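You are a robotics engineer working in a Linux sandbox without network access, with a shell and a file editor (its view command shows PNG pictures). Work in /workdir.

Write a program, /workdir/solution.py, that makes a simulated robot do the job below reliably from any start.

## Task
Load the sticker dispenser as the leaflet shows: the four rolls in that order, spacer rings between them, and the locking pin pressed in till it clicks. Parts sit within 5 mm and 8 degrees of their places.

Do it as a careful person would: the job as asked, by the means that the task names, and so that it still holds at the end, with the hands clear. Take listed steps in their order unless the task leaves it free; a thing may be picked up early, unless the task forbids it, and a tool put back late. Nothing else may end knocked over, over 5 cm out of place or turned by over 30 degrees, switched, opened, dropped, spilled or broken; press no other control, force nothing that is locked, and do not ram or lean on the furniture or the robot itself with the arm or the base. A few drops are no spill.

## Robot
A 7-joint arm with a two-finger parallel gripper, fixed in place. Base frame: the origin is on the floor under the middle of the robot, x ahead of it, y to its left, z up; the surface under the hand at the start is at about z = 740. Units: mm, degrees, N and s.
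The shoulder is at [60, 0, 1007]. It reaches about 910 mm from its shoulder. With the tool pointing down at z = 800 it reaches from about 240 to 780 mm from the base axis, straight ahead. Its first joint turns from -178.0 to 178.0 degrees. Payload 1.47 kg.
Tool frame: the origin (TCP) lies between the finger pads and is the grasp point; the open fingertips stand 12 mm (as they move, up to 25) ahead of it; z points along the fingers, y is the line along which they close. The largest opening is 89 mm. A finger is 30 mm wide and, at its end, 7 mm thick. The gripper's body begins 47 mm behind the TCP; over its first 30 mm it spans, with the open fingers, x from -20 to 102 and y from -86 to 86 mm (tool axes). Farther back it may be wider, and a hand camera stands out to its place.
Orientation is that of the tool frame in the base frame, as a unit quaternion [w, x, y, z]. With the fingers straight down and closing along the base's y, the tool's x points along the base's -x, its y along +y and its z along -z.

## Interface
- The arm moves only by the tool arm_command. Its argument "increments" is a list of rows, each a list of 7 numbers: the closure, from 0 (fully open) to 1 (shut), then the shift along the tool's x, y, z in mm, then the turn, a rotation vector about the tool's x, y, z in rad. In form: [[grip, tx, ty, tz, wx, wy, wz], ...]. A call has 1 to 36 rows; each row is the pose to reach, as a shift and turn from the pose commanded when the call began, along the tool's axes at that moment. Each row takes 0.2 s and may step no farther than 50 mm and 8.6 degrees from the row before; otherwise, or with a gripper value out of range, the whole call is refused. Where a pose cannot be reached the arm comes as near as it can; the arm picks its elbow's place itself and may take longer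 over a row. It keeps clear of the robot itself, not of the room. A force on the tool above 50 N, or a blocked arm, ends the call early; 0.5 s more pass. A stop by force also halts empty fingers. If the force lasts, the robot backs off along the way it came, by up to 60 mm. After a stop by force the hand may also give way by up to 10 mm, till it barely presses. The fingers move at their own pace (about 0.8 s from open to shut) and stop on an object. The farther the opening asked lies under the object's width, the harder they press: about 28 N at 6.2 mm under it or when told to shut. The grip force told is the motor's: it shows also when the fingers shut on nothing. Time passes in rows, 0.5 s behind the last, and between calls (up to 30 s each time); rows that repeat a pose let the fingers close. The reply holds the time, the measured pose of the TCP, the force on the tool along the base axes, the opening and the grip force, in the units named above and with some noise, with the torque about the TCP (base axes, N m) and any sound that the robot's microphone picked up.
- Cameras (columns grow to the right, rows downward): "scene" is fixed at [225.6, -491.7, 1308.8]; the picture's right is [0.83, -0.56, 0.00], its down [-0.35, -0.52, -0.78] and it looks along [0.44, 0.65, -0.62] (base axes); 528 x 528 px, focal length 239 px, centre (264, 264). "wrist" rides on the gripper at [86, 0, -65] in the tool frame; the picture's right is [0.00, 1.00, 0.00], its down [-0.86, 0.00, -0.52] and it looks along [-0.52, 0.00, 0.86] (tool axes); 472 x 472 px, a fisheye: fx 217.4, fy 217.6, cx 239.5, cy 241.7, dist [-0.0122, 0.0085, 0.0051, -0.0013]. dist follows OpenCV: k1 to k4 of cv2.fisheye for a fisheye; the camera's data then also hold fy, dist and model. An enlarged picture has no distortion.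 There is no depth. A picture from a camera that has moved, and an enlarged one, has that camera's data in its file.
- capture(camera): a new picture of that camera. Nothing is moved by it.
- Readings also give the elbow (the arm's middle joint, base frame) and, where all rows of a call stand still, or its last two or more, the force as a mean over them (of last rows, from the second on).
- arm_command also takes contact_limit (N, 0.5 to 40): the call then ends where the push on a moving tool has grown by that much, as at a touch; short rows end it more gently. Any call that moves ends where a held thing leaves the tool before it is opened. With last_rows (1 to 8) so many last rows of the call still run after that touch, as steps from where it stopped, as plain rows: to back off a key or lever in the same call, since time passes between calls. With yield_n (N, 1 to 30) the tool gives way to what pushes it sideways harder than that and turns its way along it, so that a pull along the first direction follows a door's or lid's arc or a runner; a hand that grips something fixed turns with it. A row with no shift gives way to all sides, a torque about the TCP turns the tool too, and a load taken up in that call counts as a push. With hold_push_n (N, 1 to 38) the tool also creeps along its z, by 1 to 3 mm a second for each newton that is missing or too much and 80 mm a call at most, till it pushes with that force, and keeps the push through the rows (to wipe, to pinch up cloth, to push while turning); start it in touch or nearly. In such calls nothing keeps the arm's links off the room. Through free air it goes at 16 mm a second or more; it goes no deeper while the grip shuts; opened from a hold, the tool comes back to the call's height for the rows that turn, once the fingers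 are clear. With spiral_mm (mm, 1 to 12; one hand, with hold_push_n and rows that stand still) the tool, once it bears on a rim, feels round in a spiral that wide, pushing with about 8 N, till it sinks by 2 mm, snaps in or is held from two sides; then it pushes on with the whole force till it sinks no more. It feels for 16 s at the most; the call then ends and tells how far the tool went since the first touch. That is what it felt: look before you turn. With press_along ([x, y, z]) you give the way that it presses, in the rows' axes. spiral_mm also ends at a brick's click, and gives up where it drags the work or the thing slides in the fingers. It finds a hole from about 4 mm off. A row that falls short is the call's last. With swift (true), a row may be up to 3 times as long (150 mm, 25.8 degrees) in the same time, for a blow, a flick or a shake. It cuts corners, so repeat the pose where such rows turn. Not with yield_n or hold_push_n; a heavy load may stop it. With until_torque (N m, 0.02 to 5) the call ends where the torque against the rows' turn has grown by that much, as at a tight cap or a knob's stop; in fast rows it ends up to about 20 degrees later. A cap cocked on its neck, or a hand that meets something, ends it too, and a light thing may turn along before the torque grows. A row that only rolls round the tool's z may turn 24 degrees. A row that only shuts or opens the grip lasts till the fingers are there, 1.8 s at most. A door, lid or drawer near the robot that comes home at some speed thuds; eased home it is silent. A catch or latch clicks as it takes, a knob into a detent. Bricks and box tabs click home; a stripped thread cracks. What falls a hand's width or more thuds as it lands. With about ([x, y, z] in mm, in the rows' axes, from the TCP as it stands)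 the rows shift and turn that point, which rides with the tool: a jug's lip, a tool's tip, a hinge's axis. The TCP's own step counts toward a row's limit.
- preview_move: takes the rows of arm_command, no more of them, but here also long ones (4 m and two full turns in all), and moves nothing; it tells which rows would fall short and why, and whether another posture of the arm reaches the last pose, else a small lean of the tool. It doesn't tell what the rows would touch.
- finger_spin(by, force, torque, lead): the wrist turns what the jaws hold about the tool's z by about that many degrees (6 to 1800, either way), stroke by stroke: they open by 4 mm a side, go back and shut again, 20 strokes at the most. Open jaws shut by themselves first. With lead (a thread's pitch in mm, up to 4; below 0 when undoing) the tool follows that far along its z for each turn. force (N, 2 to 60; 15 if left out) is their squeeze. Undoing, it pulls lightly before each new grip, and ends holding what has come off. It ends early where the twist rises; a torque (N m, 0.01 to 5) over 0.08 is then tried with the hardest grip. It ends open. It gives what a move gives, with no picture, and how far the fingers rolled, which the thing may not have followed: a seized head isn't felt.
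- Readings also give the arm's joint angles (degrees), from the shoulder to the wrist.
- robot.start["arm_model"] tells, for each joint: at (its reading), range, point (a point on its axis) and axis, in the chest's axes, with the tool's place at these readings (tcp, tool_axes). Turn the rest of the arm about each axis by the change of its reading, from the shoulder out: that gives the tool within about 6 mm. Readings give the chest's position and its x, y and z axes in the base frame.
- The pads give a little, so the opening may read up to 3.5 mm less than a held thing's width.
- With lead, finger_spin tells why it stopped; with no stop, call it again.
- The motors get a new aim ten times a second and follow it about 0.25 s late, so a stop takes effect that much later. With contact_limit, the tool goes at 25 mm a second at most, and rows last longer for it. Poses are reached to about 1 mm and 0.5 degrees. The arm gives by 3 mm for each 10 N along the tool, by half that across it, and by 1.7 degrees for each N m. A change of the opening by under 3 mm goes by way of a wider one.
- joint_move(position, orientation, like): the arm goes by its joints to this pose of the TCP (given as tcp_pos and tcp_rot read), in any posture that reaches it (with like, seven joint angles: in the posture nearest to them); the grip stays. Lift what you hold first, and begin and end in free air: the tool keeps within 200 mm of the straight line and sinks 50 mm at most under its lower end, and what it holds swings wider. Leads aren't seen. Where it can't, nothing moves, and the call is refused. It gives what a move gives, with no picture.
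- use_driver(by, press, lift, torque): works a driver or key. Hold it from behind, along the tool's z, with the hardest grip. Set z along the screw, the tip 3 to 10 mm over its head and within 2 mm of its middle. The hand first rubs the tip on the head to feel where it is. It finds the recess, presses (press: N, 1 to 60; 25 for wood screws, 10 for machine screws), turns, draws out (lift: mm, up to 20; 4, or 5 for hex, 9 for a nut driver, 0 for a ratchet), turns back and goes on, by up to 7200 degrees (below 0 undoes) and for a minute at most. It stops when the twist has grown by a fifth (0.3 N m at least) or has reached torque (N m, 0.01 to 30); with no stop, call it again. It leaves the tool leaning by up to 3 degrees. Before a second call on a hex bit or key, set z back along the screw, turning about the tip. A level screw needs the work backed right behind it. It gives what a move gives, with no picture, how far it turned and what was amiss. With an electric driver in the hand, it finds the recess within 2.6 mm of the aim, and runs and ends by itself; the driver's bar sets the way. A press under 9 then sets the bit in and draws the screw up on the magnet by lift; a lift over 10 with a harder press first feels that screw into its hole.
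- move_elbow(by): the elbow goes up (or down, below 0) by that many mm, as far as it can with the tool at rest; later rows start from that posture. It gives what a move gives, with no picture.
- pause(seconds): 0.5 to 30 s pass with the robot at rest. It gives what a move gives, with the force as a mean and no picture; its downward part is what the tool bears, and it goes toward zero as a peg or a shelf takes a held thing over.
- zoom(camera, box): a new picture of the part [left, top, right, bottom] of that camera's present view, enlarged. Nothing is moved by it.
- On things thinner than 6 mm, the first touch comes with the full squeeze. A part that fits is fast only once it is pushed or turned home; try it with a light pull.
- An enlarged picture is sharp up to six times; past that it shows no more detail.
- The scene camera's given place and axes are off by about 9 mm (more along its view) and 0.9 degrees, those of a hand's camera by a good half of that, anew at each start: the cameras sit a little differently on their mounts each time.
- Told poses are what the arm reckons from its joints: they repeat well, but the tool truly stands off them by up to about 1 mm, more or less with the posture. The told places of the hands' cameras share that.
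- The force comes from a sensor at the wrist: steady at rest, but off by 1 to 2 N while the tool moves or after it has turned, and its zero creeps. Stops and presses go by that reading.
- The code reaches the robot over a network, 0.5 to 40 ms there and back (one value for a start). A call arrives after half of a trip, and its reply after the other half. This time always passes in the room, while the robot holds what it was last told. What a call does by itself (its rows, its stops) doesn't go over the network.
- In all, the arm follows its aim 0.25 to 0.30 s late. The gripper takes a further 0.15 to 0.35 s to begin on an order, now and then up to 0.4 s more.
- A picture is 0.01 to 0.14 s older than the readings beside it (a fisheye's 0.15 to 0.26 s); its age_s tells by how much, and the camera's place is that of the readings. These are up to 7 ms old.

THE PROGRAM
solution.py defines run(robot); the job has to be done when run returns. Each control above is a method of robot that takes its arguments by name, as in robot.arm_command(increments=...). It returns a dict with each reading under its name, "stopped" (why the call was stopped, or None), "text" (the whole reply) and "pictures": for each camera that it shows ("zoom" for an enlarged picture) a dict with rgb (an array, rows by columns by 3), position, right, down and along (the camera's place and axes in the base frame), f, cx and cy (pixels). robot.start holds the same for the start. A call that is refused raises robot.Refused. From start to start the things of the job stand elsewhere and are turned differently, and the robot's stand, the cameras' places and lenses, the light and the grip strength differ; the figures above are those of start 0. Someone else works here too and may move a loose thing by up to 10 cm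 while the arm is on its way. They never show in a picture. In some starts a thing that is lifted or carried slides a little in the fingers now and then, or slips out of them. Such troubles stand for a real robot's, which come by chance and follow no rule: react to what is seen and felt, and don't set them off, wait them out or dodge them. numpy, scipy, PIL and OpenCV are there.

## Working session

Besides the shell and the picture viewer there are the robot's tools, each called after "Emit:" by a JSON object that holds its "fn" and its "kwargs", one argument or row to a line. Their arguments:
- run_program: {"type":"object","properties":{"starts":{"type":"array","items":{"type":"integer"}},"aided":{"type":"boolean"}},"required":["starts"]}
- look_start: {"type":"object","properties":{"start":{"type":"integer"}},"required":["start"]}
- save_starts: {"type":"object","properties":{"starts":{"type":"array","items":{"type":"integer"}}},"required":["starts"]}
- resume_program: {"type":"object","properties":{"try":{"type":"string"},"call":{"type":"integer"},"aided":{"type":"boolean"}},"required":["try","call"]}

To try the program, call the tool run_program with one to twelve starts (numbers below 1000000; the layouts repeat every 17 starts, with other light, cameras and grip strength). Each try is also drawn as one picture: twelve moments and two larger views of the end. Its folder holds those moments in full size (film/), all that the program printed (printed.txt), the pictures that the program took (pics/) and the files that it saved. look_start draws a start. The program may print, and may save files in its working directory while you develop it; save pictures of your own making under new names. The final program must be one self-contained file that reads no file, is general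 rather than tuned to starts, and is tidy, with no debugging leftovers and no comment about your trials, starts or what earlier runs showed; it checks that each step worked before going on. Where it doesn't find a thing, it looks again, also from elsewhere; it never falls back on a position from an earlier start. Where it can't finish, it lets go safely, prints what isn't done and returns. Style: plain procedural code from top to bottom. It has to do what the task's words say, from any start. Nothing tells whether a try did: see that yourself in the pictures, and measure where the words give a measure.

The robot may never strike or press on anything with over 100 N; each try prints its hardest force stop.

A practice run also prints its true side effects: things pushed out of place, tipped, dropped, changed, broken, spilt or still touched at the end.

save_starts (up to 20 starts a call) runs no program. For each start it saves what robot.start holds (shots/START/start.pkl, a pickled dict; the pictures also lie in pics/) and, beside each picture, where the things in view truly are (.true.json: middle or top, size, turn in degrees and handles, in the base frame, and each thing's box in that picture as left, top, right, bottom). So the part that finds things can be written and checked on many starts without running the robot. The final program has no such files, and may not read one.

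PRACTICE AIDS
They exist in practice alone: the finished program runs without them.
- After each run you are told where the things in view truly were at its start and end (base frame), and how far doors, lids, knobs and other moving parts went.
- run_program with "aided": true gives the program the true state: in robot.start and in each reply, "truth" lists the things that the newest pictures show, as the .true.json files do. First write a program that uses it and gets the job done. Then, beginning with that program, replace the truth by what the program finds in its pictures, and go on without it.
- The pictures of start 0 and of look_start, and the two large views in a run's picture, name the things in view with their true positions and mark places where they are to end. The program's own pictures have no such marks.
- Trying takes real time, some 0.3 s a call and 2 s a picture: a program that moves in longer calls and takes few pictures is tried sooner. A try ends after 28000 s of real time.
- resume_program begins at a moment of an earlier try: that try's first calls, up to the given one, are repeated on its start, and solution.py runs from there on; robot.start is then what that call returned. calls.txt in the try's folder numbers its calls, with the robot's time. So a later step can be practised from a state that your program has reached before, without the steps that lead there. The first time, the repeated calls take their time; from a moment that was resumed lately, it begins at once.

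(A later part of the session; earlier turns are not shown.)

```bash
cd /workdir && cat src/p3_search.py src/p4_motion.py
```

```text
# ---------------------------------------------------------------- searching the table

def solids_of(*names):
    """The solids of those things whose places are known, as they stand in the room."""
    return [solid for name in names if name in world["places"]
            for solid in placed(shape_of(name)["faces"], world["places"][name])]


def others_than(*names):
    return {name: pose for name, pose in world["places"].items() if name not in names}


def plan(views, colour, height, others=()):
    """A colour's mask as a map of the places at a height over the table, each from its nearest views.

    What is seen against one of the other things, or is hidden by it, is left out.
    """
    points = GRID + Z * (world["table"] + height)
    total, weights = 0, 1e-6
    for view in views:
        pixels, eye = project(view, points), camera_of(view)[:3, 3]
        seen = in_picture(view, pixels) & (np.linalg.norm(points - eye, axis=-1) < 900)
        feet = eye + (points[seen] - eye) * (eye[2] - world["table"]) / (eye[2] - points[0, 0, 2])
        seen[seen] = ~hidden(feet, eye, view["hand"] + list(others), -4)
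        weight = seen * (400 / np.linalg.norm(points - eye, axis=-1)) ** 8
        total, weights = total + weight * sample(layer(view, colour), pixels), weights + weight
    return (total / weights).astype(np.float32)


def map_table(views):
    """Mark on the map the table top, fading toward its rim, and how much bare table lies round each place."""
    patch = cv2.morphologyEx((plan(views, "table", 0) > 0.5).astype(np.uint8), cv2.MORPH_OPEN, np.ones((5, 5)))
    border = max(cv2.findContours(patch, cv2.RETR_EXTERNAL, cv2.CHAIN_APPROX_SIMPLE)[0], key=cv2.contourArea)
    top = cv2.fillConvexPoly(np.zeros_like(patch), cv2.convexHull(border), 1)
    world["table top"] = (cv2.distanceTransform(top, cv2.DIST_L2, 3) * GRID_STEP / 40 - 0.75).clip(0, 1)
    world["room"] = cv2.distanceTransform(patch & top, cv2.DIST_L2, 3) * GRID_STEP


def peaks(chart, size, count):
    """The places of the map's highest bumps of about that size."""
    chart, places = cv2.GaussianBlur(chart, (0, 0), size / 2 / GRID_STEP), []
    while len(places) < count and chart.max() > 0.08:
        places.append(GRID[np.unravel_index(chart.argmax(), chart.shape)] + Z * world["table"])
        chart[np.linalg.norm(GRID[..., :2] - places[-1][:2], axis=-1) < 1.5 * size] = 0
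    return places


def nearest_views(views, place, count):
    showing = [view for view in views if in_picture(view, project(view, place))]
    return sorted(showing or views, key=lambda view: -pixels_per_mm(view, place))[:count]


def settle_upright(shape, guesses, views, span, others=()):
    """Close in on a thing that stands on the table, from rough guesses; give its support and pose."""
    rough = sweep(shape, guesses, [span * X, span * Y], span / 5, views, others)
    turned = [pose @ frame(turn(Z * angle)) for _, pose in rough for angle in (-6, -3, 0, 3, 6)]
    fine = sweep(shape, turned, [span / 4 * X, span / 4 * Y], 3, views, others)
    return best_fit(shape, [pose for _, pose in fine], views, (8, 5, 3, 2), (10, 10, 3, 0, 0, 5), others)


def search_leaflet(views):
    """The leaflet is the large white thing that stands on the table and faces the robot."""
    fits = []
    for seed in peaks(plan(views, "white", 20) * world["table top"], 100, 2):
        guesses = [frame(turn(Z * (bearing(seed) - 90 + angle)), seed) for angle in range(-50, 51, 10)]
        near = nearest_views(views, seed, 2)
        rough = sweep(SHAPES["leaflet"], guesses, [210 * X, 210 * Y], 18, near)
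        pose = settle_upright(SHAPES["leaflet"], [pose for _, pose in rough], near, 40)[1]
        slid = sweep(SHAPES["leaflet"], [pose], [300 * pose[:3, 0]], 4, near)[0][1]
        fits.append(settle_upright(SHAPES["leaflet"], [slid], near, 20))
    return max(fits, key=lambda fit: fit[0], default=(0, None))


def search_dispenser(views):
    """The dispenser is the large grey thing; what is already on its rod counts as part of it."""
    load = [(shape_of(name)["points"] + [x, 0, ROD_HEIGHT], shape_of(name)["colours"][0])
            for name, x in world["loaded"].items()]
    shape, others, fits = dispenser_shape(*load), solids_of("leaflet"), []
    for seed in peaks(plan(views, "grey", 25, others) * world["table top"], 80, 2):
        guesses = [frame(turn(Z * angle), seed) for angle in range(0, 360, 15)]
        fits.append(settle_upright(shape, guesses, nearest_views(views, seed, 2), 45, others))
    return max(fits, key=lambda fit: fit[0], default=(0, None))


def fit_disc(kind, place, span, views, others, tilts=(0, 90)):
    """Find a disc within a span round a place, on the table, a cradle or the plate; give its support and pose.

    tilts are the slopes of its axis to be tried: 0 on its rim, 90 on a face.
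    """
    beside_plate = (abs(apply(inverse(world["places"]["dispenser"]), place)) - PLATE)[:2].max()
    grounds = [5] * int(beside_plate > -span) + [PLATE[2]] * int(beside_plate < span)
    shape, rough = SHAPES[kind], []
    for ground, tilt in product(grounds, tilts):
        height = ground + shape["radius"] * np.cos(np.radians(tilt)) + shape["half"] * np.sin(np.radians(tilt))
        angles = {0: range(0, 180, 12), 90: (0,)}.get(tilt, range(0, 360, 20))
        middle = [place[0], place[1], world["table"] + height]
        guesses = [frame(turn(Z * angle) @ turn(-Y * tilt), middle) for angle in angles]
        rough += sweep(shape, guesses, [span * X, span * Y], 3.5, views, others, 2 if tilt else 3)
    guesses = [pose for _, pose in sorted(rough, key=lambda entry: -entry[0])[:7]]
    return best_fit(shape, guesses, views, (5, 4, 3, 2, 1.5, 1), (5, 5, 5, 6, 6, 6), others)


def search_discs(kind, views):
    """The likely poses of discs of a kind that are not yet on the rod, the likeliest first."""
    shape, others = SHAPES[kind], solids_of("leaflet", "dispenser", *world["loaded"])
    tall = solids_of("leaflet", *world["loaded"]) + solids_of("dispenser")[1:]
    chart = np.maximum(*(plan(views, shape["colours"][0], height, tall) for height in (15, 40)))
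    found = []
    for seed in peaks(chart * np.sqrt(world["table top"]), 24, 9 if kind == "ring" else 3):
        near = nearest_views(views, seed, 2)
        pose = fit_disc(kind, seed, 24, near, others)[1]
        score = rate(shape, pose, np.zeros((1, 3)), near, 3, others)[0]
        if all(distance(pose, other) > 15 for _, other in found):
            found.append((score, pose))
    return sorted(found, key=lambda entry: -entry[0])


def turn_core_forward(pose, views, others):
    """Point a roll's x out of the face that shows its cardboard core; the other face is plain."""
    circle = lathe([(0, 1)], sides=24)
    evidence = 0.0
    for view, side in product(views, (-1, 1)):
        eye = camera_of(view)[:3, 3]
        facing = side * pose[:3, 0] @ unit(eye - apply(pose, side * 12 * X))
        core, rest = (apply(pose, side * 12 * X + radius * circle) for radius in (14.7, 20))
        seen = in_picture(view, project(view, core)) & ~hidden(core, eye, view["hand"] + others)
        if facing > 0.15 and seen.sum() > 5:
            inner, outer = (np.array(tints(sample(view["image"], project(view, ring[seen])))) for ring in (core, rest))
            evidence += side * facing * (np.median(np.linalg.norm((inner - outer)[:2], axis=0)) - 0.1)
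            #D dbg('core', side, facing, np.median(np.linalg.norm((inner - outer)[:2], axis=0)))
    return pose if evidence >= 0 else pose @ frame(turn(Z * 180))


def slide_cradle(name, pose, span, views, others):
    """Settle where a cradle ends and which way round it stands; give its support and pose."""
    both = [pose, pose @ frame(turn(Z * 180))]
    guesses = [guess for _, guess in sweep(SHAPES[name], both, [span * pose[:3, 0], 4 * pose[:3, 1]], 3, views, others)]
    return best_fit(SHAPES[name], guesses, views, (5, 4, 3, 2, 1.5), (6, 6, 0.5, 0, 0, 2), others)


def place_cradles(views):
    """Note where the wooden things stand: the rolls' long cradle and the rings' short tray."""
    world["places"] = others_than("cradle", "tray")
    others = solids_of(*world["places"])
    wood = plan(views, "wood", 8, others) * world["table top"]
    patches = cv2.morphologyEx((wood > 0.4).astype(np.uint8), cv2.MORPH_CLOSE, np.ones((7, 7)))
    borders = sorted(cv2.findContours(patches, cv2.RETR_EXTERNAL, cv2.CHAIN_APPROX_NONE)[0], key=cv2.contourArea)
    boxes = sorted(map(cv2.minAreaRect, borders[-2:]), key=lambda entry: -max(entry[1]))
    for name, (middle, (length, width), angle) in zip(("cradle", "tray"), boxes):
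        seed = GRID[0, 0] + [middle[0] * GRID_STEP, middle[1] * GRID_STEP, world["table"]]
        guesses = [frame(turn(Z * (angle + 90 * (length < width) + more)), seed) for more in range(-12, 13, 6)]
        near = nearest_views(views, seed, 2)
        share, pose = slide_cradle(name, settle_upright(SHAPES[name], guesses, near, 30, others)[1], 60, near, others)
        #D dbg(name, share, pose[:3, 3], bearing(pose[:, 0]))
        if share > 0.25:
            world["places"][name] = pose


def search_pin(views):
    """The places of small black spots with table or wood all round them, the clearest first."""
    others, charts = solids_of("leaflet", "dispenser", *world["loaded"]), []
    for height in 12, 35, 58:
        around = cv2.GaussianBlur(plan(views, "table", height) + plan(views, "wood", height), (0, 0), 25 / GRID_STEP)
        charts.append(3 * plan(views, "black", height, others) * around.clip(0, 1) ** 3)
    return peaks(np.maximum.reduce(charts) * np.sqrt(world["table top"]), 20, 4)


def locate_head(place, span, heights, views):
    """The point within a span round a place at which the pictures agree on a dark, colourless spot."""
    ticks, votes = np.arange(-span, span + 1, span / 20), []
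    points = box(place[0] + ticks, place[1] + ticks, [0]) + np.outer(world["table"] + heights, Z)[:, None]
    for view in views:
        scale, pixels = pixels_per_mm(view, place), project(view, points)
        dark = -tints(view["image"])[2].astype(np.float32)
        spot = cv2.GaussianBlur(dark, (0, 0), 6 * scale) - cv2.GaussianBlur(dark, (0, 0), 16 * scale)
        votes.append(sample(spot * layer(view, "steel", 6 * scale), pixels) * in_picture(view, pixels))
    agreed = np.sqrt(np.clip(votes, 0, None)).sum(0)
    return points[np.unravel_index(agreed.argmax(), agreed.shape)]


def fit_pin(place, span, views, others):
    """Find the pin within a span round a place, standing on its tip or lying; give its support and pose."""
    high, low = (locate_head(place, span, heights, views) for heights in (np.arange(46, 70, 2), np.arange(8, 34, 2)))
    lying = [along(heading(angle) + rise * Z, low) for angle in range(0, 360, 6) for rise in (-0.3, -0.1, 0.1, 0.3)
             if low[2] + PIN_TIP * rise > world["table"] - 6]
    fits = []
    for guesses, leeway in ([along(-Z, high)], (3, 3, 3, 1, 1, 0)), (lying, (3, 3, 3, 5, 5, 5)):
        rough = sweep(SHAPES["pin"], guesses, [2 * X, 2 * Y, 4 * Z], 2, views, others, 4)
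        fits.append(best_fit(SHAPES["pin"], [pose for _, pose in rough], views, (4, 3, 2, 1.5, 1, 1), leeway, others))
    return max(fits, key=lambda fit: fit[0])


def read_order(leaflet, view):
    """The rolls' colours in the leaflet's view from above, from the upright on, and how clear they are."""
    shares = {}
    for slot, colour in product(range(4), ROLLS):
        patch = [(74.5 + 21.7 * slot + x) * X + v * SHEET_UP for x, v in product((-3, 0, 3), range(38, 59, 4))]
        shares[slot, colour] = sample(layer(view, colour), project(view, apply(leaflet, patch))).mean()
    order = max(permutations(ROLLS), key=lambda order: sum(shares[entry] for entry in enumerate(order)))
    return order, min(shares[entry] for entry in enumerate(order))


# ---------------------------------------------------------------- moving

def note(reply):
    """Keep the readings of a reply, and the commanded pose in step with them."""
    w, x, y, z = reply["tcp_rot"]
    arm["tool"] = frame(Rotation.from_quat([x, y, z, w]).as_matrix(), reply["tcp_pos"])
    arm.update(opening=reply["grip_width"], force=np.array(reply["wrist_force"]), joints=reply["joint angles"])
    arm["clicked"] = arm.get("clicked") or "snap" in str(reply.get("heard"))
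    arm.setdefault("aim", arm["tool"])
    return reply


def between(a, b, share):
    return frame(turn(share * turn_of(b[:3, :3] @ a[:3, :3].T)) @ a[:3, :3], a[:3, 3] + share * (b - a)[:3, 3])


def apart(a, b):
    """How far two poses are apart; a degree counts as 2 mm."""
    return max(distance(a, b), 2 * np.linalg.norm(turn_of(a[:3, :3].T @ b[:3, :3])))


def line(start, goal, step):
    count = max(1, int(np.ceil(max(distance(start, goal) / step, apart(start, goal) / max(step, 15)))))
    return [between(start, goal, (k + 1) / count) for k in range(count)]


def send(poses, opening=None, **options):
    """Run through the poses; give the reason if the arm did not get to the last."""
    if opening is not None:
        arm["grip"] = float(np.clip(1 - opening / FULL_OPENING, 0, 1))
    for first in range(0, len(poses), 36):
        start, chunk = arm["aim"], poses[first:first + 36]
        steps = [inverse(start) @ pose for pose in chunk]
        rows = [[arm["grip"], *step[:3, 3].tolist(), *np.radians(turn_of(step[:3, :3])).tolist()] for step in steps]
        stopped = note(arm["robot"].arm_command(increments=rows, **options))["stopped"]
        arm["aim"] = chunk[-1]
        short = apart(arm["aim"], arm["tool"]) > 4 and first + 36 >= len(poses)
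        if stopped or short and np.linalg.norm(arm["force"]) < 4:
            way = [pose for a, b in zip([start] + chunk, chunk) for pose in line(a, b, 0.25)]
            nearest = min(way, key=lambda pose: distance(pose, arm["tool"]))
            arm["aim"] = nearest if apart(nearest, arm["tool"]) < 2 else arm["tool"]
        if arm["held"] and (arm["opening"] < arm["least opening"] or "left the tool" in str(stopped)):
            name, arm["held"] = arm["held"][0], None
            raise Trouble(f"the part '{name}' has slipped out of the fingers")
        if stopped or short:
            return stopped or "the arm fell short"
    return None


def rest(poses):
    """Run through the poses in free air and come to rest."""
    stopped = send(poses + poses[-1:] * 2)
    if stopped:
        raise Trouble(f"a move ended early ({stopped})")
    arm["aim"] = between(arm["aim"], arm["tool"], 0.3)


def move(goal, step=20):
    rest(line(arm["aim"], goal, step))


def feel(goal, limit, step=5.0, tries=2):
    """Go straight to the goal, but end at a touch that is felt on each try; tell whether the goal was reached."""
    return any(not send(line(arm["aim"], goal, step), contact_limit=limit) for _ in range(tries))


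def set_opening(opening):
    send([arm["aim"]], opening)


def posture(pose):
    """With the elbow up: the wrist's distance from the shoulder, and the angles of the last two joints."""
    ahead = pose[:3, 2]
    flange = forearm = pose[:3, 3] - WRIST_LENGTH * ahead - SHOULDER
    for _ in range(4):
        offset = unit(forearm - (forearm @ ahead) * ahead)
        wrist = flange - WRIST_OFFSET * offset
        stretch = np.linalg.norm(wrist)
        corner = (FOREARM ** 2 + stretch ** 2 - UPPER_ARM ** 2) / (2 * FOREARM * stretch)
        forearm = turn(unit(np.cross(Z, wrist)) * (np.degrees(np.arccos(min(corner, 1))) + FOREARM_BEND)) @ wrist
    bend = angle_between(forearm, ahead) * np.sign(np.cross(forearm, ahead) @ np.cross(Z, wrist))
    return stretch, bend, np.degrees(np.arctan2(-offset @ pose[:3, 1], offset @ pose[:3, 0]))


def reachable(pose, spare=6):
    """Can the arm take the pose with something to spare, in mm of stretch and half as many degrees?"""
    stretch, bend, roll = posture(pose)
    return 240 < stretch < UPPER_ARM + FOREARM - 8 - spare and 7 + spare / 2 < bend < 165 and abs(roll) < 166 - spare / 2


def clearance(pose, opening, places=None, held=None):
    """About how near the hand, with what it holds, comes to the table and the known things."""
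    movers = [(hand_shape(round(opening)), pose)] + ([(shape_of(held[0]), pose @ held[1])] if held else [])
    gaps = [apply(at, shape["points"])[:, 2].min() - world["table"] for shape, at in movers]
    for name, place in (world["places"] if places is None else places).items():
        if distance(pose, place) < 150 + 2 * np.abs(shape_of(name)["points"]).max():
            gaps += [gap(shape, at, shape_of(name), place) for shape, at in movers]
    return min(gaps)


def lifted(pose, height=CARRY_HEIGHT):
    return shifted(pose, Z * max(world["table"] + height - pose[2, 3], 0))


def way_out(pose, backward=True):
    """Poses that lead from the work up to carrying height, at first straight back or upward between the pads."""
    direction = -pose[:3, 2] if backward else unit(Z - pose[:3, 1] * pose[2, 1])
    way = [shifted(pose, length * direction) for length in (0, 12, 30, 60)]
    return way + [lifted(way[-1])]


def follow(way, step=20):
    rest([pose for a, b in zip([arm["aim"]] + way, way) for pose in line(a, b, step)])


def ease_in(goal, direction, near):
    """Push the held part straight on to the goal, giving way sideways where it binds.

    A firm stop within the distance near of the goal ends it. Gives how far the hand stays short.
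    """
    free, stuck = arm["force"], 0
    length = left = (goal - arm["tool"])[:3, 3] @ direction
    marks = [length]
    while marks[-1] > 0:
        marks.append(max(0, marks[-1] - (1 if marks[-1] < 6 else 2 if marks[-1] > length - 24 or marks[-1] < 11 else 5)))
    for _ in range(25):
        ahead = [mark for mark in marks if mark < (goal - arm["aim"])[:3, 3] @ direction - 0.3] or [0]
        stopped = send([shifted(goal, -mark * direction) for mark in ahead], contact_limit=3.5)
        if stopped:
            send([shifted(arm["aim"], direction)] * 3)
        before, left, push = left, (goal - arm["tool"])[:3, 3] @ direction, arm["force"] - free
        against, stuck = -push @ direction, stuck + 1 if left > before - 0.5 else 0
        #D dbg('ease', float(left), float(against), push + against * direction, bool(stopped))
        if not stopped or stuck > 2 or left < near and against > 3:
            break
        goal = shifted(goal, np.clip(0.2 * (push + against * direction), -0.7, 0.7))
    return left


def polar(pose):
    """A pose as azimuth, radius and height about the first joint, the tool's spin, and its lean."""
    out = pose[:3, 3] - SHOULDER
    local = turn(-Z * bearing(out)) @ pose[:3, :3]
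    lean, roll = turn_onto(-Z, local[:, 2]), posture(pose)[2]
    spin = wrap(bearing(lean.T @ local[:, 0]) + roll) - roll
    return np.array([bearing(out), np.hypot(out[0], out[1]), pose[2, 3], spin, *turn_of(lean)])


def from_polar(azimuth, radius, height, spin, *lean):
    """Without spin and lean the fingers point down, with the camera on the side away from the robot."""
    rotation = turn(Z * azimuth) @ turn(lean) @ turn(Z * spin) @ turn(X * 180)
    return frame(rotation, SHOULDER * [1, 1, 0] + radius * heading(azimuth) + height * Z)


def travel(goal):
    """Swing to a pose above the work, drawing in and rising on the way where something stands too near."""
    first, last, ways = polar(arm["aim"]), polar(goal), []
    for inward, upward in (0, 0), (25, 15), (60, 30), (120, 50), (200, 80):
        dense = [from_polar(*(first + (last - first) * s + np.sin(np.pi * s) ** 0.6
                              * np.array([0, -inward, upward, 0, 0, 0, 0]))) for s in np.linspace(0, 1, 300)]
        way = [arm["aim"]]
        for pose, following in zip(dense, dense[1:]):
            if distance(way[-1], following) > 30 or apart(frame(way[-1][:3, :3]), frame(following[:3, :3])) > 16:
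                way += line(way[-1], pose, 30) if distance(way[-1], pose) > 30 else [pose]
        way.append(goal)
        gaps = [clearance(pose, arm["opening"], held=arm["held"]) for pose in way]
        short = max(0, max(posture(pose)[0] for pose in way) - (UPPER_ARM + FOREARM - 8))
        ways.append((min(gaps) - min(25, gaps[0], gaps[-1]) - short, way[1:]))
        if ways[-1][0] > -2:
            break
    rest(max(ways, key=lambda entry: entry[0])[1])
    if abs(arm["joints"][2]) > 30:
        note(arm["robot"].move_elbow(by=200))


def look_from(eye, spin=0, pitch=0):
    """Bring the camera to the eye's place, or as near to it as reach and room allow."""
    azimuth, radius = bearing(eye - SHOULDER), np.linalg.norm((eye - SHOULDER)[:2])
    for inward, tilt in product(range(0, 400, 20), sorted((0, 12, 24, 36), key=lambda tilt: abs(tilt - pitch))):
        pose = from_polar(azimuth, max(radius, 380) - inward, eye[2], spin, 0, 0, 0) @ frame(turn(Y * tilt))
        pose = shifted(pose, -pose[:3, :3] @ world["mount"][:3, 3])
        pose[2, 3] = max(pose[2, 3], world["table"] + CARRY_HEIGHT)
        if reachable(pose) and clearance(pose, arm["opening"], held=arm["held"]) > 15:
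            return travel(pose)
    raise Trouble("there is no place to look from")


def look_at(point, spin, pitch=0, away=250):
    """Bring the point into the middle of the picture."""
    look_from(point + away * turn(Z * (bearing(point - SHOULDER) + spin)) @ turn(Y * (31 - pitch)) @ Z, spin, pitch)


def snapshot():
    return make_view(arm["robot"].capture(camera="wrist")["pictures"]["wrist"], arm["opening"])


def close_up(point, radius):
    """An enlarged picture of what lies within the radius round the point."""
    lens = world["lens"] | {"tool": arm["tool"]}
    limits = np.array(lens["image"].shape[1::-1])
    half = np.clip(lens["f"] * np.arctan(radius * pixels_per_mm(lens, point) / lens["f"]), 40, limits.min() / 2 - 1)
    middle = np.clip(project(lens, point), half, limits - half)
    corners = [int(value) for value in (*(middle - half), *(middle + half))]
    return make_view(arm["robot"].zoom(camera="wrist", box=corners)["pictures"]["zoom"], arm["opening"])
```

```bash
cd /workdir && cat src/p5_job.py src/p6_handle.py
```

```text
# ---------------------------------------------------------------- getting to know the table

def begin(robot):
    arm.clear()
    world.clear()
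    arm.update(robot=robot, grip=0.0, held=None)
    note(robot.start)
    picture = robot.start["pictures"]["wrist"]
    mount = inverse(arm["tool"]) @ camera_pose(picture)
    world.update({"told mount": mount, "mount": mount, "table": 740.0, "places": {}, "loaded": {}, "failed grips": []})
    world["lens"] = make_view(picture, arm["opening"])


def unfold(pose):
    """Go to a pose by the joints, so that the elbow is up and the wrist untwisted."""
    x, y, z, w = Rotation.from_matrix(pose[:3, :3]).as_quat().tolist()
    try:
        note(arm["robot"].joint_move(position=pose[:3, 3].tolist(), orientation=[w, x, y, z],
                                     like=[float(polar(pose)[0]), -15, 0, 110, 0, 45, 0]))
    except arm["robot"].Refused:
        return
    arm["aim"] = pose if apart(pose, arm["tool"]) < 2 else arm["tool"]


def survey_pose(azimuth, attempt=0):
    return from_polar(azimuth, 460 + 50 * (attempt % 2), world["table"] + 320, 0, 0, -22, 0)


def survey(attempt=0):
    """Pictures of the whole table; each further attempt looks from other places."""
    azimuths = np.arange(-80, 50, 30) + (0, 15, -15)[attempt % 3]
    views = []
    for azimuth in azimuths[::1 if polar(arm["aim"])[0] < azimuths.mean() else -1]:
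        travel(survey_pose(azimuth, attempt))
        views.append(snapshot())
    if "table colour" not in world:
        learn_table_colour(np.vstack([view["image"] for view in views]))
    map_table(views)
    return views


def set_dispenser(pose):
    """Note where the dispenser stands; what is on its rod goes with it."""
    world["places"]["dispenser"] = pose
    for name, x in world["loaded"].items():
        world["places"][name] = on_rod(x)


def on_rod(x):
    return world["places"]["dispenser"] @ frame(place=(x, 0, ROD_HEIGHT))


def calibrate():
    """Look at the dispenser from several sides to learn how the camera really sits on the hand."""
    pose, views, told = world["places"]["dispenser"], [], world["mount"]
    middle = pose[:3, 3] + 40 * Z
    for spin, pitch in (100, 0), (0, 0), (0, 36), (-70, 24), (-100, 0):
        look_at(middle, spin, pitch, 260)
        views.append(close_up(middle, 155))
    pose = refine(SHAPES["dispenser"], shifted(pose, Z * (world["table"] - pose[2, 3])), views,
                  (25, 18, 12, 8, 5, 3, 2, 1.5, 1, 1), (10, 10, 0.3, 0, 0, 3), calibrate=True)
    shares = [support(SHAPES["dispenser"], pose, [view]) for view in views]
    #D dbg('calibrated', np.array(shares), (inverse(told) @ world["mount"])[:3, 3], pose[:3, 3], bearing(pose[:, 0]))
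    if min(shares) < 0.5:
        world["mount"] = told
        raise Trouble("the looks at the dispenser do not agree")
    set_dispenser(pose)


def read_leaflet(views):
    """The parts in the order in which they go on the rod."""
    for side in 0, -90, 90:
        leaflet = world["places"]["leaflet"]
        panel = apply(leaflet, 126 * X + 47 * SHEET_UP)
        look_from(panel + leaflet[:3, :3] @ [side, -150, 250], 0, 36)
        views = views + [snapshot()]
        leaflet = refine(SHAPES["leaflet"], leaflet, nearest_views(views, panel, 3), (12, 8, 5, 3, 2),
                         (10, 10, 3, 0, 0, 3), solids_of("dispenser"))
        world["places"]["leaflet"] = leaflet
        order, clearness = read_order(leaflet, close_up(panel, 90))
        #D dbg('order', order, float(clearness))
        if clearness > 0.5:
            return [order[0], "ring 1", order[1], "ring 2", order[2], "ring 3", order[3]]
    raise Trouble("the leaflet cannot be read")


def get_bearings():
    """Find the leaflet, the dispenser and the parts; give the parts' order."""
    for attempt in range(4):
        try:
            world["places"].clear()
            views = survey(attempt)
            for name, search in ("leaflet", search_leaflet), ("dispenser", search_dispenser):
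                share, pose = search(views)
                #D dbg(name, share, pose if pose is None else pose[:3, 3])
                if share < 0.3:
                    raise Trouble(f"the {name} is not in sight")
                world["places"][name] = pose
            calibrate()
            order = read_leaflet(views)
            place_discs(order, views, [])
            return order
        except Trouble as trouble:
            print("Looking again:", trouble)
    raise Trouble("the dispenser and its leaflet were not found")


def place_discs(names, views, ruled_out):
    """Note the likeliest places of the discs that are not yet on the rod."""
    names = [name for name in names if name not in world["loaded"]]
    for kind in set(map(kind_of, names)):
        found = [pose for score, pose in search_discs(kind, views)
                 if score > 0.2 and all(kind != other or distance(pose, wrong) > 15 for other, wrong in ruled_out)]
        for name in [name for name in names if kind_of(name) == kind]:
            world["places"].pop(name, None)
            if found:
                world["places"][name] = found.pop(0)
                #D dbg(name, world["places"][name][:3, 3], world["places"][name][:3, 0])


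def held_solids():
    return placed(shape_of(arm["held"][0])["faces"], arm["tool"] @ arm["held"][1]) if arm["held"] else []


def check_dispenser(views):
    """Refit the dispenser where it was last seen; tell whether the newest view still shows it about there."""
    shape, pose = SHAPES["dispenser"], world["places"]["dispenser"]
    others = solids_of("leaflet", *world["loaded"]) + held_solids()
    guesses = [pose, sweep(shape, [pose], [8 * pose[:3, 0], 5 * pose[:3, 1]], 1.5, views, others)[0][1]]
    fit = best_fit(shape, guesses, views, (4, 3, 2, 1.5, 1), (4, 4, 0, 0, 0, 2), others, enough=0.2)[1]
    share = support(shape, fit, views[-1:], others, 0.1)
    #D dbg('dispenser', share, (inverse(pose) @ fit)[:3, 3], wrap(bearing(fit[:, 0]) - bearing(pose[:, 0])))
    if share > 0.5:
        set_dispenser(fit)
    return share > 0.5


def find_dispenser():
    """Search for the dispenser after it has been moved."""
    for attempt in range(3):
        share, pose = search_dispenser(survey(attempt))
        if share > 0.3:
            set_dispenser(shifted(pose, Z * (world["table"] - pose[2, 3])))
            look_at(pose[:3, 3] + 40 * Z, 0, 24, 260)
            if check_dispenser([close_up(pose[:3, 3] + 40 * Z, 155)]):
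                return
    raise Trouble("the dispenser is not to be found")


def look_at_disc(name):
    """Look at both faces of a disc where it was last seen, and in doubt from more sides; give its pose if it is there."""
    kind, pose, others = kind_of(name), world["places"][name], solids_of(*others_than(name))
    views, axis = [], heading(bearing(pose[:, 0]))
    for attempt in range(3):
        middle = pose[:3, 3]
        for side in sorted((-axis, axis), key=lambda side: side @ (pose - arm["aim"])[:3, 3]):
            look_from(middle + 215 * Z + 105 * side, np.clip(wrap(bearing(side) - bearing(middle - SHOULDER)), -60, 60))
            views.append(close_up(middle, 65))
        share, pose = fit_disc(kind, middle, 20, views, others)
        if share < 0.65:
            leaning = fit_disc(kind, middle, 20, views, others, (15, 30, 45, 60, 75))
            share, pose = leaning if leaning[0] > share + 0.05 else (share, pose)
        score = rate(SHAPES[kind], pose, np.zeros((1, 3)), views, 3, others)[0]
        #D dbg('look', name, share, score, pose[:3, 3], pose[:3, 0])
        if share < 0.25 or score < 0.25:
            return None
        faces_seen = abs(pose[:3, 0] @ axis) > 0.8 or abs(pose[2, 0]) > 0.5 or kind == "ring" or attempt
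        if share > 0.6 - 0.07 * attempt and np.linalg.norm(pose[:3, 3] - middle) < 20 and faces_seen:
            pose = along(pose[:3, 0], pose[:3, 3])
            return pose if kind == "ring" else turn_core_forward(pose, views, others)
        axis = turn(Z * 90 / (attempt + 1)) @ axis
    return None


def find_disc(name, order):
    """Look where the disc was last seen, and failing that over the whole table."""
    ruled_out = []
    for attempt in range(6):
        if name in world["places"]:
            pose = look_at_disc(name)
            if pose is not None:
                world["places"][name] = pose
                return
            ruled_out.append((kind_of(name), world["places"].pop(name)))
        views = survey(attempt)
        place_discs(order, views, ruled_out)
        place_cradles(views)
    raise Lost(f"the part '{name}' is not to be found")


def look_at_pin(place, span):
    """Look closely round a place from three sides; give the pin's pose if it is there."""
    for _ in range(2):
        views = []
        for spin in (-110, 0, 110)[::1 if polar(arm["aim"])[3] < 0 else -1]:
            look_at(place, spin)
            views.append(close_up(place, span + 35))
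        if "cradle" in world["places"]:
            cradle, others = world["places"]["cradle"], solids_of(*others_than("cradle", "pin"))
            share, fit = slide_cradle("cradle", cradle, 30, views, others)
            #D dbg('cradle', share, (inverse(cradle) @ fit)[:3, 3])
            world["places"]["cradle"] = fit if share > 0.2 else cradle
        share, pose = fit_pin(place, span, views, solids_of(*others_than("pin")))
        #D dbg('look pin', share, pose[:3, 3], pose[:3, 0])
        if share > 0.4 and np.linalg.norm((pose[:3, 3] - place)[:2]) < 35:
            return pose
        if share < 0.25:
            return None
        place, span = pose[:3, 3], 30
    return None


def find_pin():
    """Look where the pin was last seen, and failing that at the black spots on the table and on the dispenser's plate."""
    last = world["places"].pop("pin", None)
    pose = None if last is None else look_at_pin(last[:3, 3], 40)
    for attempt in range(3):
        if pose is not None:
            world["places"]["pin"] = pose
            return
        views = survey(attempt)
        place_cradles(views)
        spots = [(place + 30 * Z, 45) for place in search_pin(views)]
        plate = [(apply(world["places"]["dispenser"], (x, 0, 20)), 80) for x in (70, -50)]
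        for place, span in spots[:1] + plate[:1] + spots[1:] + plate[1:]:
            pose = look_at_pin(place, span)
            if pose is not None:
                break
    if pose is None:
        raise Lost("the pin is not to be found")
    world["places"]["pin"] = pose


# ---------------------------------------------------------------- gripping and putting down
# A seat is the pose of a part in the tool frame.

def seat_at(angle, x, z, shift=0.0, askew=0.0):
    """The part's axis runs at the angle from the tool's x toward its z, and passes (x, z) at shift from its middle.

    askew turns the axis out of the pads' plane; at 90 the pads close on a disc's faces.
    """
    rotation = turn(-Y * angle) @ turn(Z * askew) @ turn(X * (180 if abs(wrap(angle)) < 90 else 0))
    return frame(rotation, (x, 0, z)) @ frame(place=-shift * X)


def is_square(seat):
    return abs(seat[1, 0]) < 0.15


def width_of(name, seat):
    """How wide the part is where it comes between the pads."""
    x, y, z = apply(seat, shape_of(name)["points"]).T
    return 2 * abs(y[(abs(x) < 16) & (z < 26)]).max()


def working_seats(name):
    """Seats from which a part can go straight to the rod, each with its cost.

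    A disc's leading face stands clear of the fingers, so that it can be pushed up to its neighbour.
    """
    if name != "pin":
        return [(depth + 0.7 * abs(pitch) + 9 * (side == 0), seat_at(side + pitch, 0, depth, 16.5 - shape_of(name)["half"]))
                for side, pitch, depth in product((0, 180), (0, 6, -6, 12, 18, 24, 30), (2, 6, 10))]
    upright = [(depth + pitch, seat_at(90 + pitch, 0, depth)) for pitch in (0, 10, 20, 30) for depth in (8, 13)]
    points = (0, 12), (-4, 15), (0, 19), (-7, 18), (-7, 20), (-3, 21), (6, 20), (-10, 15)
    return upright + [(30 + z - x / 2 + 1.2 * abs(angle - 42), seat_at(angle, x, z))
                      for angle in (42, 32, 52, 20, 0) for x, z in points]


def other_seats(name):
    """Seats that serve to fetch a part from where it lies awkwardly, each with its cost."""
    if name != "pin":
        across = [(z - x / 2, seat_at(angle, x, z)) for angle in range(-215, 145, 15)
                  for x, z in ((0, 4), (0, 11), (-6, 10), (-10, 10), (-11, 13), (-11, 15), (0, 17))]
        return across + [(z / 2 + abs(x) + abs(off), seat_at(0, x, z, askew=side + off))
                         for side, off, x, z in product((90, -90), (0, 25, -25), (0, 10, -10), (20, 32))]
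    holds = [(0, 0, 0), (4, -10, 0), (18, 28, 0), (22, 36, 0), (40, 43, 0), (45, 50, 0)]
    holds += [(abs(askew) / 2, 0, askew) for askew in (25, -25, 45, -45, 65, -65)]
    return [(cost + z, seat_at(angle, x, z, shift, askew)) for cost, shift, askew in holds
            for angle in (0, 20, -20, 35, -35, 180, 200, 160, 215, 145) for x, z in ((0, 15), (0, 19), (0, 21), (-6, 20))]


def plan_exit(name, seat, grasp, obstacles):
    """The shifts that take a gripped part into the open, if need be first out from under something; or None."""
    width = width_of(name, seat)
    least = min(1, clearance(grasp, width, obstacles, (name, seat))) - 0.7
    directions = [-grasp[:3, 2]] + [heading(angle) for angle in range(0, 360, 30)]
    detours = [[rise * Z, rise * Z + length * direction, 55 * Z + length * direction]
               for rise, length, direction in product((30, 3), (20, 45, 75, 110), directions)]
    for shifts in [[55 * Z]] + detours:
        way = [shifted(grasp, shift) for shift in shifts]
        poses = (pose for a, b in zip([grasp] + way, way + [lifted(way[-1])]) for pose in line(a, b, 10))
        if all(reachable(pose, 0) and clearance(pose, width, obstacles, (name, seat)) > least
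               and clearance(pose, width, obstacles) > 0.5 for pose in poses):
            return shifts
    return None


def plan_grip(name, seats, serves, obstacles, spare):
    """The plainest free grip on a part whose seat serves for what comes next, or None."""
    shape, pose = shape_of(name), world["places"][name]
    ends = [pose] + ([pose @ frame(turn(Z * 180))] if kind_of(name) == "ring" else [])
    rolled = [end @ frame(turn(X * roll)) for end in ends for roll in range(0, 360, 6)]
    outward, choices, served = unit((pose[:3, 3] - SHOULDER) * [1, 1, 0]), [], {}
    for (k, (cost, seat)), part in product(enumerate(seats), rolled):
        grasp = part @ inverse(seat)
        lean, skew = np.degrees([np.arccos(np.clip(-grasp[2, 2], -1, 1)), abs(grasp[2, 1])])
        if lean < 62 and skew < 20:
            choices.append((cost + lean / 2 + skew - grasp[:3, 0] @ outward, k, part, grasp))
    standing = name != "pin" and abs(pose[2, 0]) < 0.2
    floor = pose[2, 3] - shape["radius"] + 6.2 if standing else world["table"] + 1.2
    widths = [width_of(name, seat) for _, seat in seats]
    for play, (_, k, part, grasp) in product((17, 7), sorted(choices, key=lambda choice: choice[0])):
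        seat, width = seats[k][1], widths[k]
        if (served.get(k) is False or apply(grasp, hand_shape(round(width))["points"])[:, 2].min() < floor
                or not reachable(grasp, spare) or any(apart(grasp, failed) < 20 for failed in world["failed grips"])
                or min(clearance(grasp, opening, obstacles) for opening in (width, width + play)) < 1.2):
            continue
        for backward in True, False:
            if all(reachable(at, spare) and clearance(at, width + play, obstacles) > least
                   for at, least in zip(way_out(grasp, backward)[1:], (1.5, 3, 6, 10))):
                served[k] = served.get(k) or serves(seat) is not None
                shifts = served[k] and plan_exit(name, seat, grasp, obstacles)
                if shifts:
                    #D dbg('grip', name, k, seat[:3, 0], seat[:3, 3], width, play, backward, spare, float(angle_between(grasp[:3, 2], -Z)), shifts[-1])
                    return {"part": part, "seat": seat, "opening": width + play, "backward": backward, "exit": shifts}
                break
    return None


def choose_grip(name, plan_use):
    """A grip that leads straight to the rod, else one to put the part down better, else any."""
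    known = others_than(name)
    for obstacles in known, {key: pose for key, pose in known.items() if key not in ("cradle", "tray")}:
        for seats, serves, spare in ((working_seats(name), lambda seat: plan_use(seat, 14), 14),
                                     (working_seats(name), lambda seat: plan_use(seat, 4), 2),
                                     (other_seats(name), lambda seat: plan_laying(name, seat, (0,)), 2),
                                     (other_seats(name), lambda seat: True, 0)):
            grip = plan_grip(name, seats, serves, obstacles, spare)
            if grip:
                return grip
    raise Trouble(f"there is no way to grip the part '{name}'")


def realigned(pose, fit):
    """The fitted pose with the first pose's turn about the part's own axis."""
    return frame(turn_onto(pose[:3, 0], fit[:3, 0]) @ pose[:3, :3], fit[:3, 3])


def refit_part(name, pose, span):
    """Look whether the part is still within a span of its pose; give its pose as now seen."""
    shape, others = shape_of(name), solids_of(*others_than(name))
    view = close_up(apply(pose, shape["points"].mean(0)), 48)
    guesses = [pose, sweep(shape, [pose], [span * X, span * Y], 2, [view], others)[0][1]]
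    share, fit = best_fit(shape, guesses, [view], (3, 2, 1.5, 1), (4, 4, 0.6, 1, 1, 3), others, enough=0.4)
    #D dbg('refit', name, share, (fit - pose)[:3, 3], angle_between(pose[:3, 0], fit[:3, 0]))
    if share < 0.36:
        raise Trouble(f"the part '{name}' is not where it was")
    return realigned(pose, fit)


def give_up_grip(name, grip, why):
    """Leave the part where it is, and remember not to try the same grip again."""
    arm["held"] = None
    world["places"][name] = grip["part"]
    world["failed grips"].append(grip["part"] @ inverse(grip["seat"]))
    set_opening(grip["opening"])
    raise Trouble(f"{why} the part '{name}'")


def close_on(name, grip):
    """Bring the fingers round a part, looking again on the way, and close them."""
    pose, hand, width = grip["part"], inverse(grip["seat"]), width_of(name, grip["seat"])
    way = way_out(pose @ hand, grip["backward"])
    travel(way[-1])
    set_opening(grip["opening"])
    move(way[-2], 30)
    pose = refit_part(name, pose, 8)
    way = way_out(pose @ hand, grip["backward"])
    move(between(way[0], way[-2], 0.9))
    arm["way out"] = way[-2]
    if not feel(way[0], 4):
        give_up_grip(name, grip, "something is in the fingers' way to")
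    seen = refit_part(name, pose, 6)
    if distance(seen, pose) > 2:
        feel(seen @ hand, 4, 2)
    set_opening(0)
    arm["least opening"] = width - 4.5 if is_square(grip["seat"]) else 2
    if not arm["least opening"] < arm["opening"] < width + 2.5:
        give_up_grip(name, grip, "the fingers did not close well on")
    arm["held"] = name, grip["seat"]
    arm["sliding axes"] = turn_onto(Z, -arm["tool"][2, :3] * [1, 0, 1])
    del world["places"][name]


def pick_up(name, plan_use):
    grip = choose_grip(name, plan_use)
    close_on(name, grip)
    grasp = arm["aim"]
    if not all(feel(shifted(grasp, shift), 3.5) for shift in grip["exit"]):
        feel(grasp, 3.5)
        give_up_grip(name, grip, "something holds back")
    del arm["way out"]
    move(lifted(arm["aim"]))


def check_held(others=()):
    """See how the part sits in the fingers now.

    It is likeliest to sit as gripped or to have slid down; a turn between the pads has to fit clearly better.
    """
    name, axes = arm["held"][0], arm["tool"][:3, :3] @ arm["sliding axes"]
    shape, pose = shape_of(name), arm["tool"] @ arm["held"][1]
    view, best, seen = close_up(apply(pose, shape["points"].mean(0)), 48), 0.4, None
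    for swing, span, firmness in (0, 0, 6), (24, 13, 1), (90, 22, 1):
        turned = [frame(turn(axes[:, 1] * angle) @ pose[:3, :3], pose[:3, 3]) for angle in range(-swing, swing + 1, 6)]
        rough = sweep(shape, turned, [(span + 0.1) * axes[:, 0], max(span, 13) * axes[:, 2]], 2, [view], others, 4)
        share, fit = best_fit(shape, [pose] + [guess for _, guess in rough], [view], (3, 2, 1.5, 1, 1),
                              (3 / firmness, 1, 3, 0.7, 4 / firmness, 0.7), others, axes)
        #D dbg('held', name, share, axes.T @ (fit - pose)[:3, 3], axes.T @ turn_of(turn_onto(pose[:3, 0], fit[:3, 0])))
        if share > best + 0.05:
            best, seen = share, fit
        if swing and seen is not None:
            arm["held"] = name, inverse(arm["tool"]) @ realigned(pose, seen)
            return True
    return False


def let_go():
    """Open the fingers by enough, and draw them back."""
    arm["held"] = None
    set_opening(arm["opening"] + 17)
    follow(way_out(arm["aim"])[3:])


def bare_spot():
    """A place on the table with room round it, at a handy distance and not far from the hand."""
    radius = np.linalg.norm((GRID - SHOULDER)[..., :2], axis=-1)
    errand = np.linalg.norm((GRID - arm["aim"][:3, 3])[..., :2], axis=-1)
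    merit = np.minimum(world["room"], 140) - 0.06 * errand - np.maximum(abs(radius - 480) - 90, 0)
    return GRID[np.unravel_index(merit.argmax(), merit.shape)] + Z * world["table"]


def plan_laying(name, seat, tilts):
    """The tool's pose that rests the part on bare table with its axis at one of the tilts, or None."""
    shape, spot, width = shape_of(name), bare_spot(), width_of(name, seat)
    for tilt, angle in product(tilts, (90, -90, 60, -60, 30, -30, 120, -120, 0, 150, -150, 180)):
        part = frame(turn(Z * (bearing(spot - SHOULDER) + angle)) @ turn(Y * tilt), spot)
        tool = shifted(part, Z * (shape["half"] if tilt else shape["radius"])) @ inverse(seat)
        way = way_out(tool) + [lifted(tool)]
        if (tool[2, 2] < -0.45 and clearance(tool, width, others_than(name)) > 1
                and all(reachable(pose, 10) and clearance(pose, width + 17, others_than(name)) > 1 for pose in way[1:])):
            return tool
    return None


def lay_down():
    """Put the held part down on bare table, if possible so that it is easy to grip anew."""
    name, seat = arm["held"]
    tool = plan_laying(name, seat, (0,) if name == "pin" else (0, 90, -90))
    if tool is None:
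        spot = bare_spot()
        tool = frame(turn(Z * bearing(spot - SHOULDER)) @ turn(X * 180), spot + 20 * Z)
    travel(lifted(tool))
    move(shifted(tool, 45 * Z))
    feel(shifted(tool, -3 * Z), 3, 2.5)
    world["places"][name] = arm["tool"] @ seat
    let_go()


def recover():
    """After a mishap: open the fingers if they are empty, and rise clear of the work."""
    if not arm["held"] and arm["grip"] == 1:
        set_opening(arm["opening"] + 25)
    if arm["aim"][2, 3] < world["table"] + CARRY_HEIGHT - 5:
        back = arm.pop("way out", None)
        if back is not None and distance(back, arm["aim"]) < 65:
            send(line(arm["aim"], back, 15))
        send(line(arm["aim"], lifted(arm["aim"]), 15))
```

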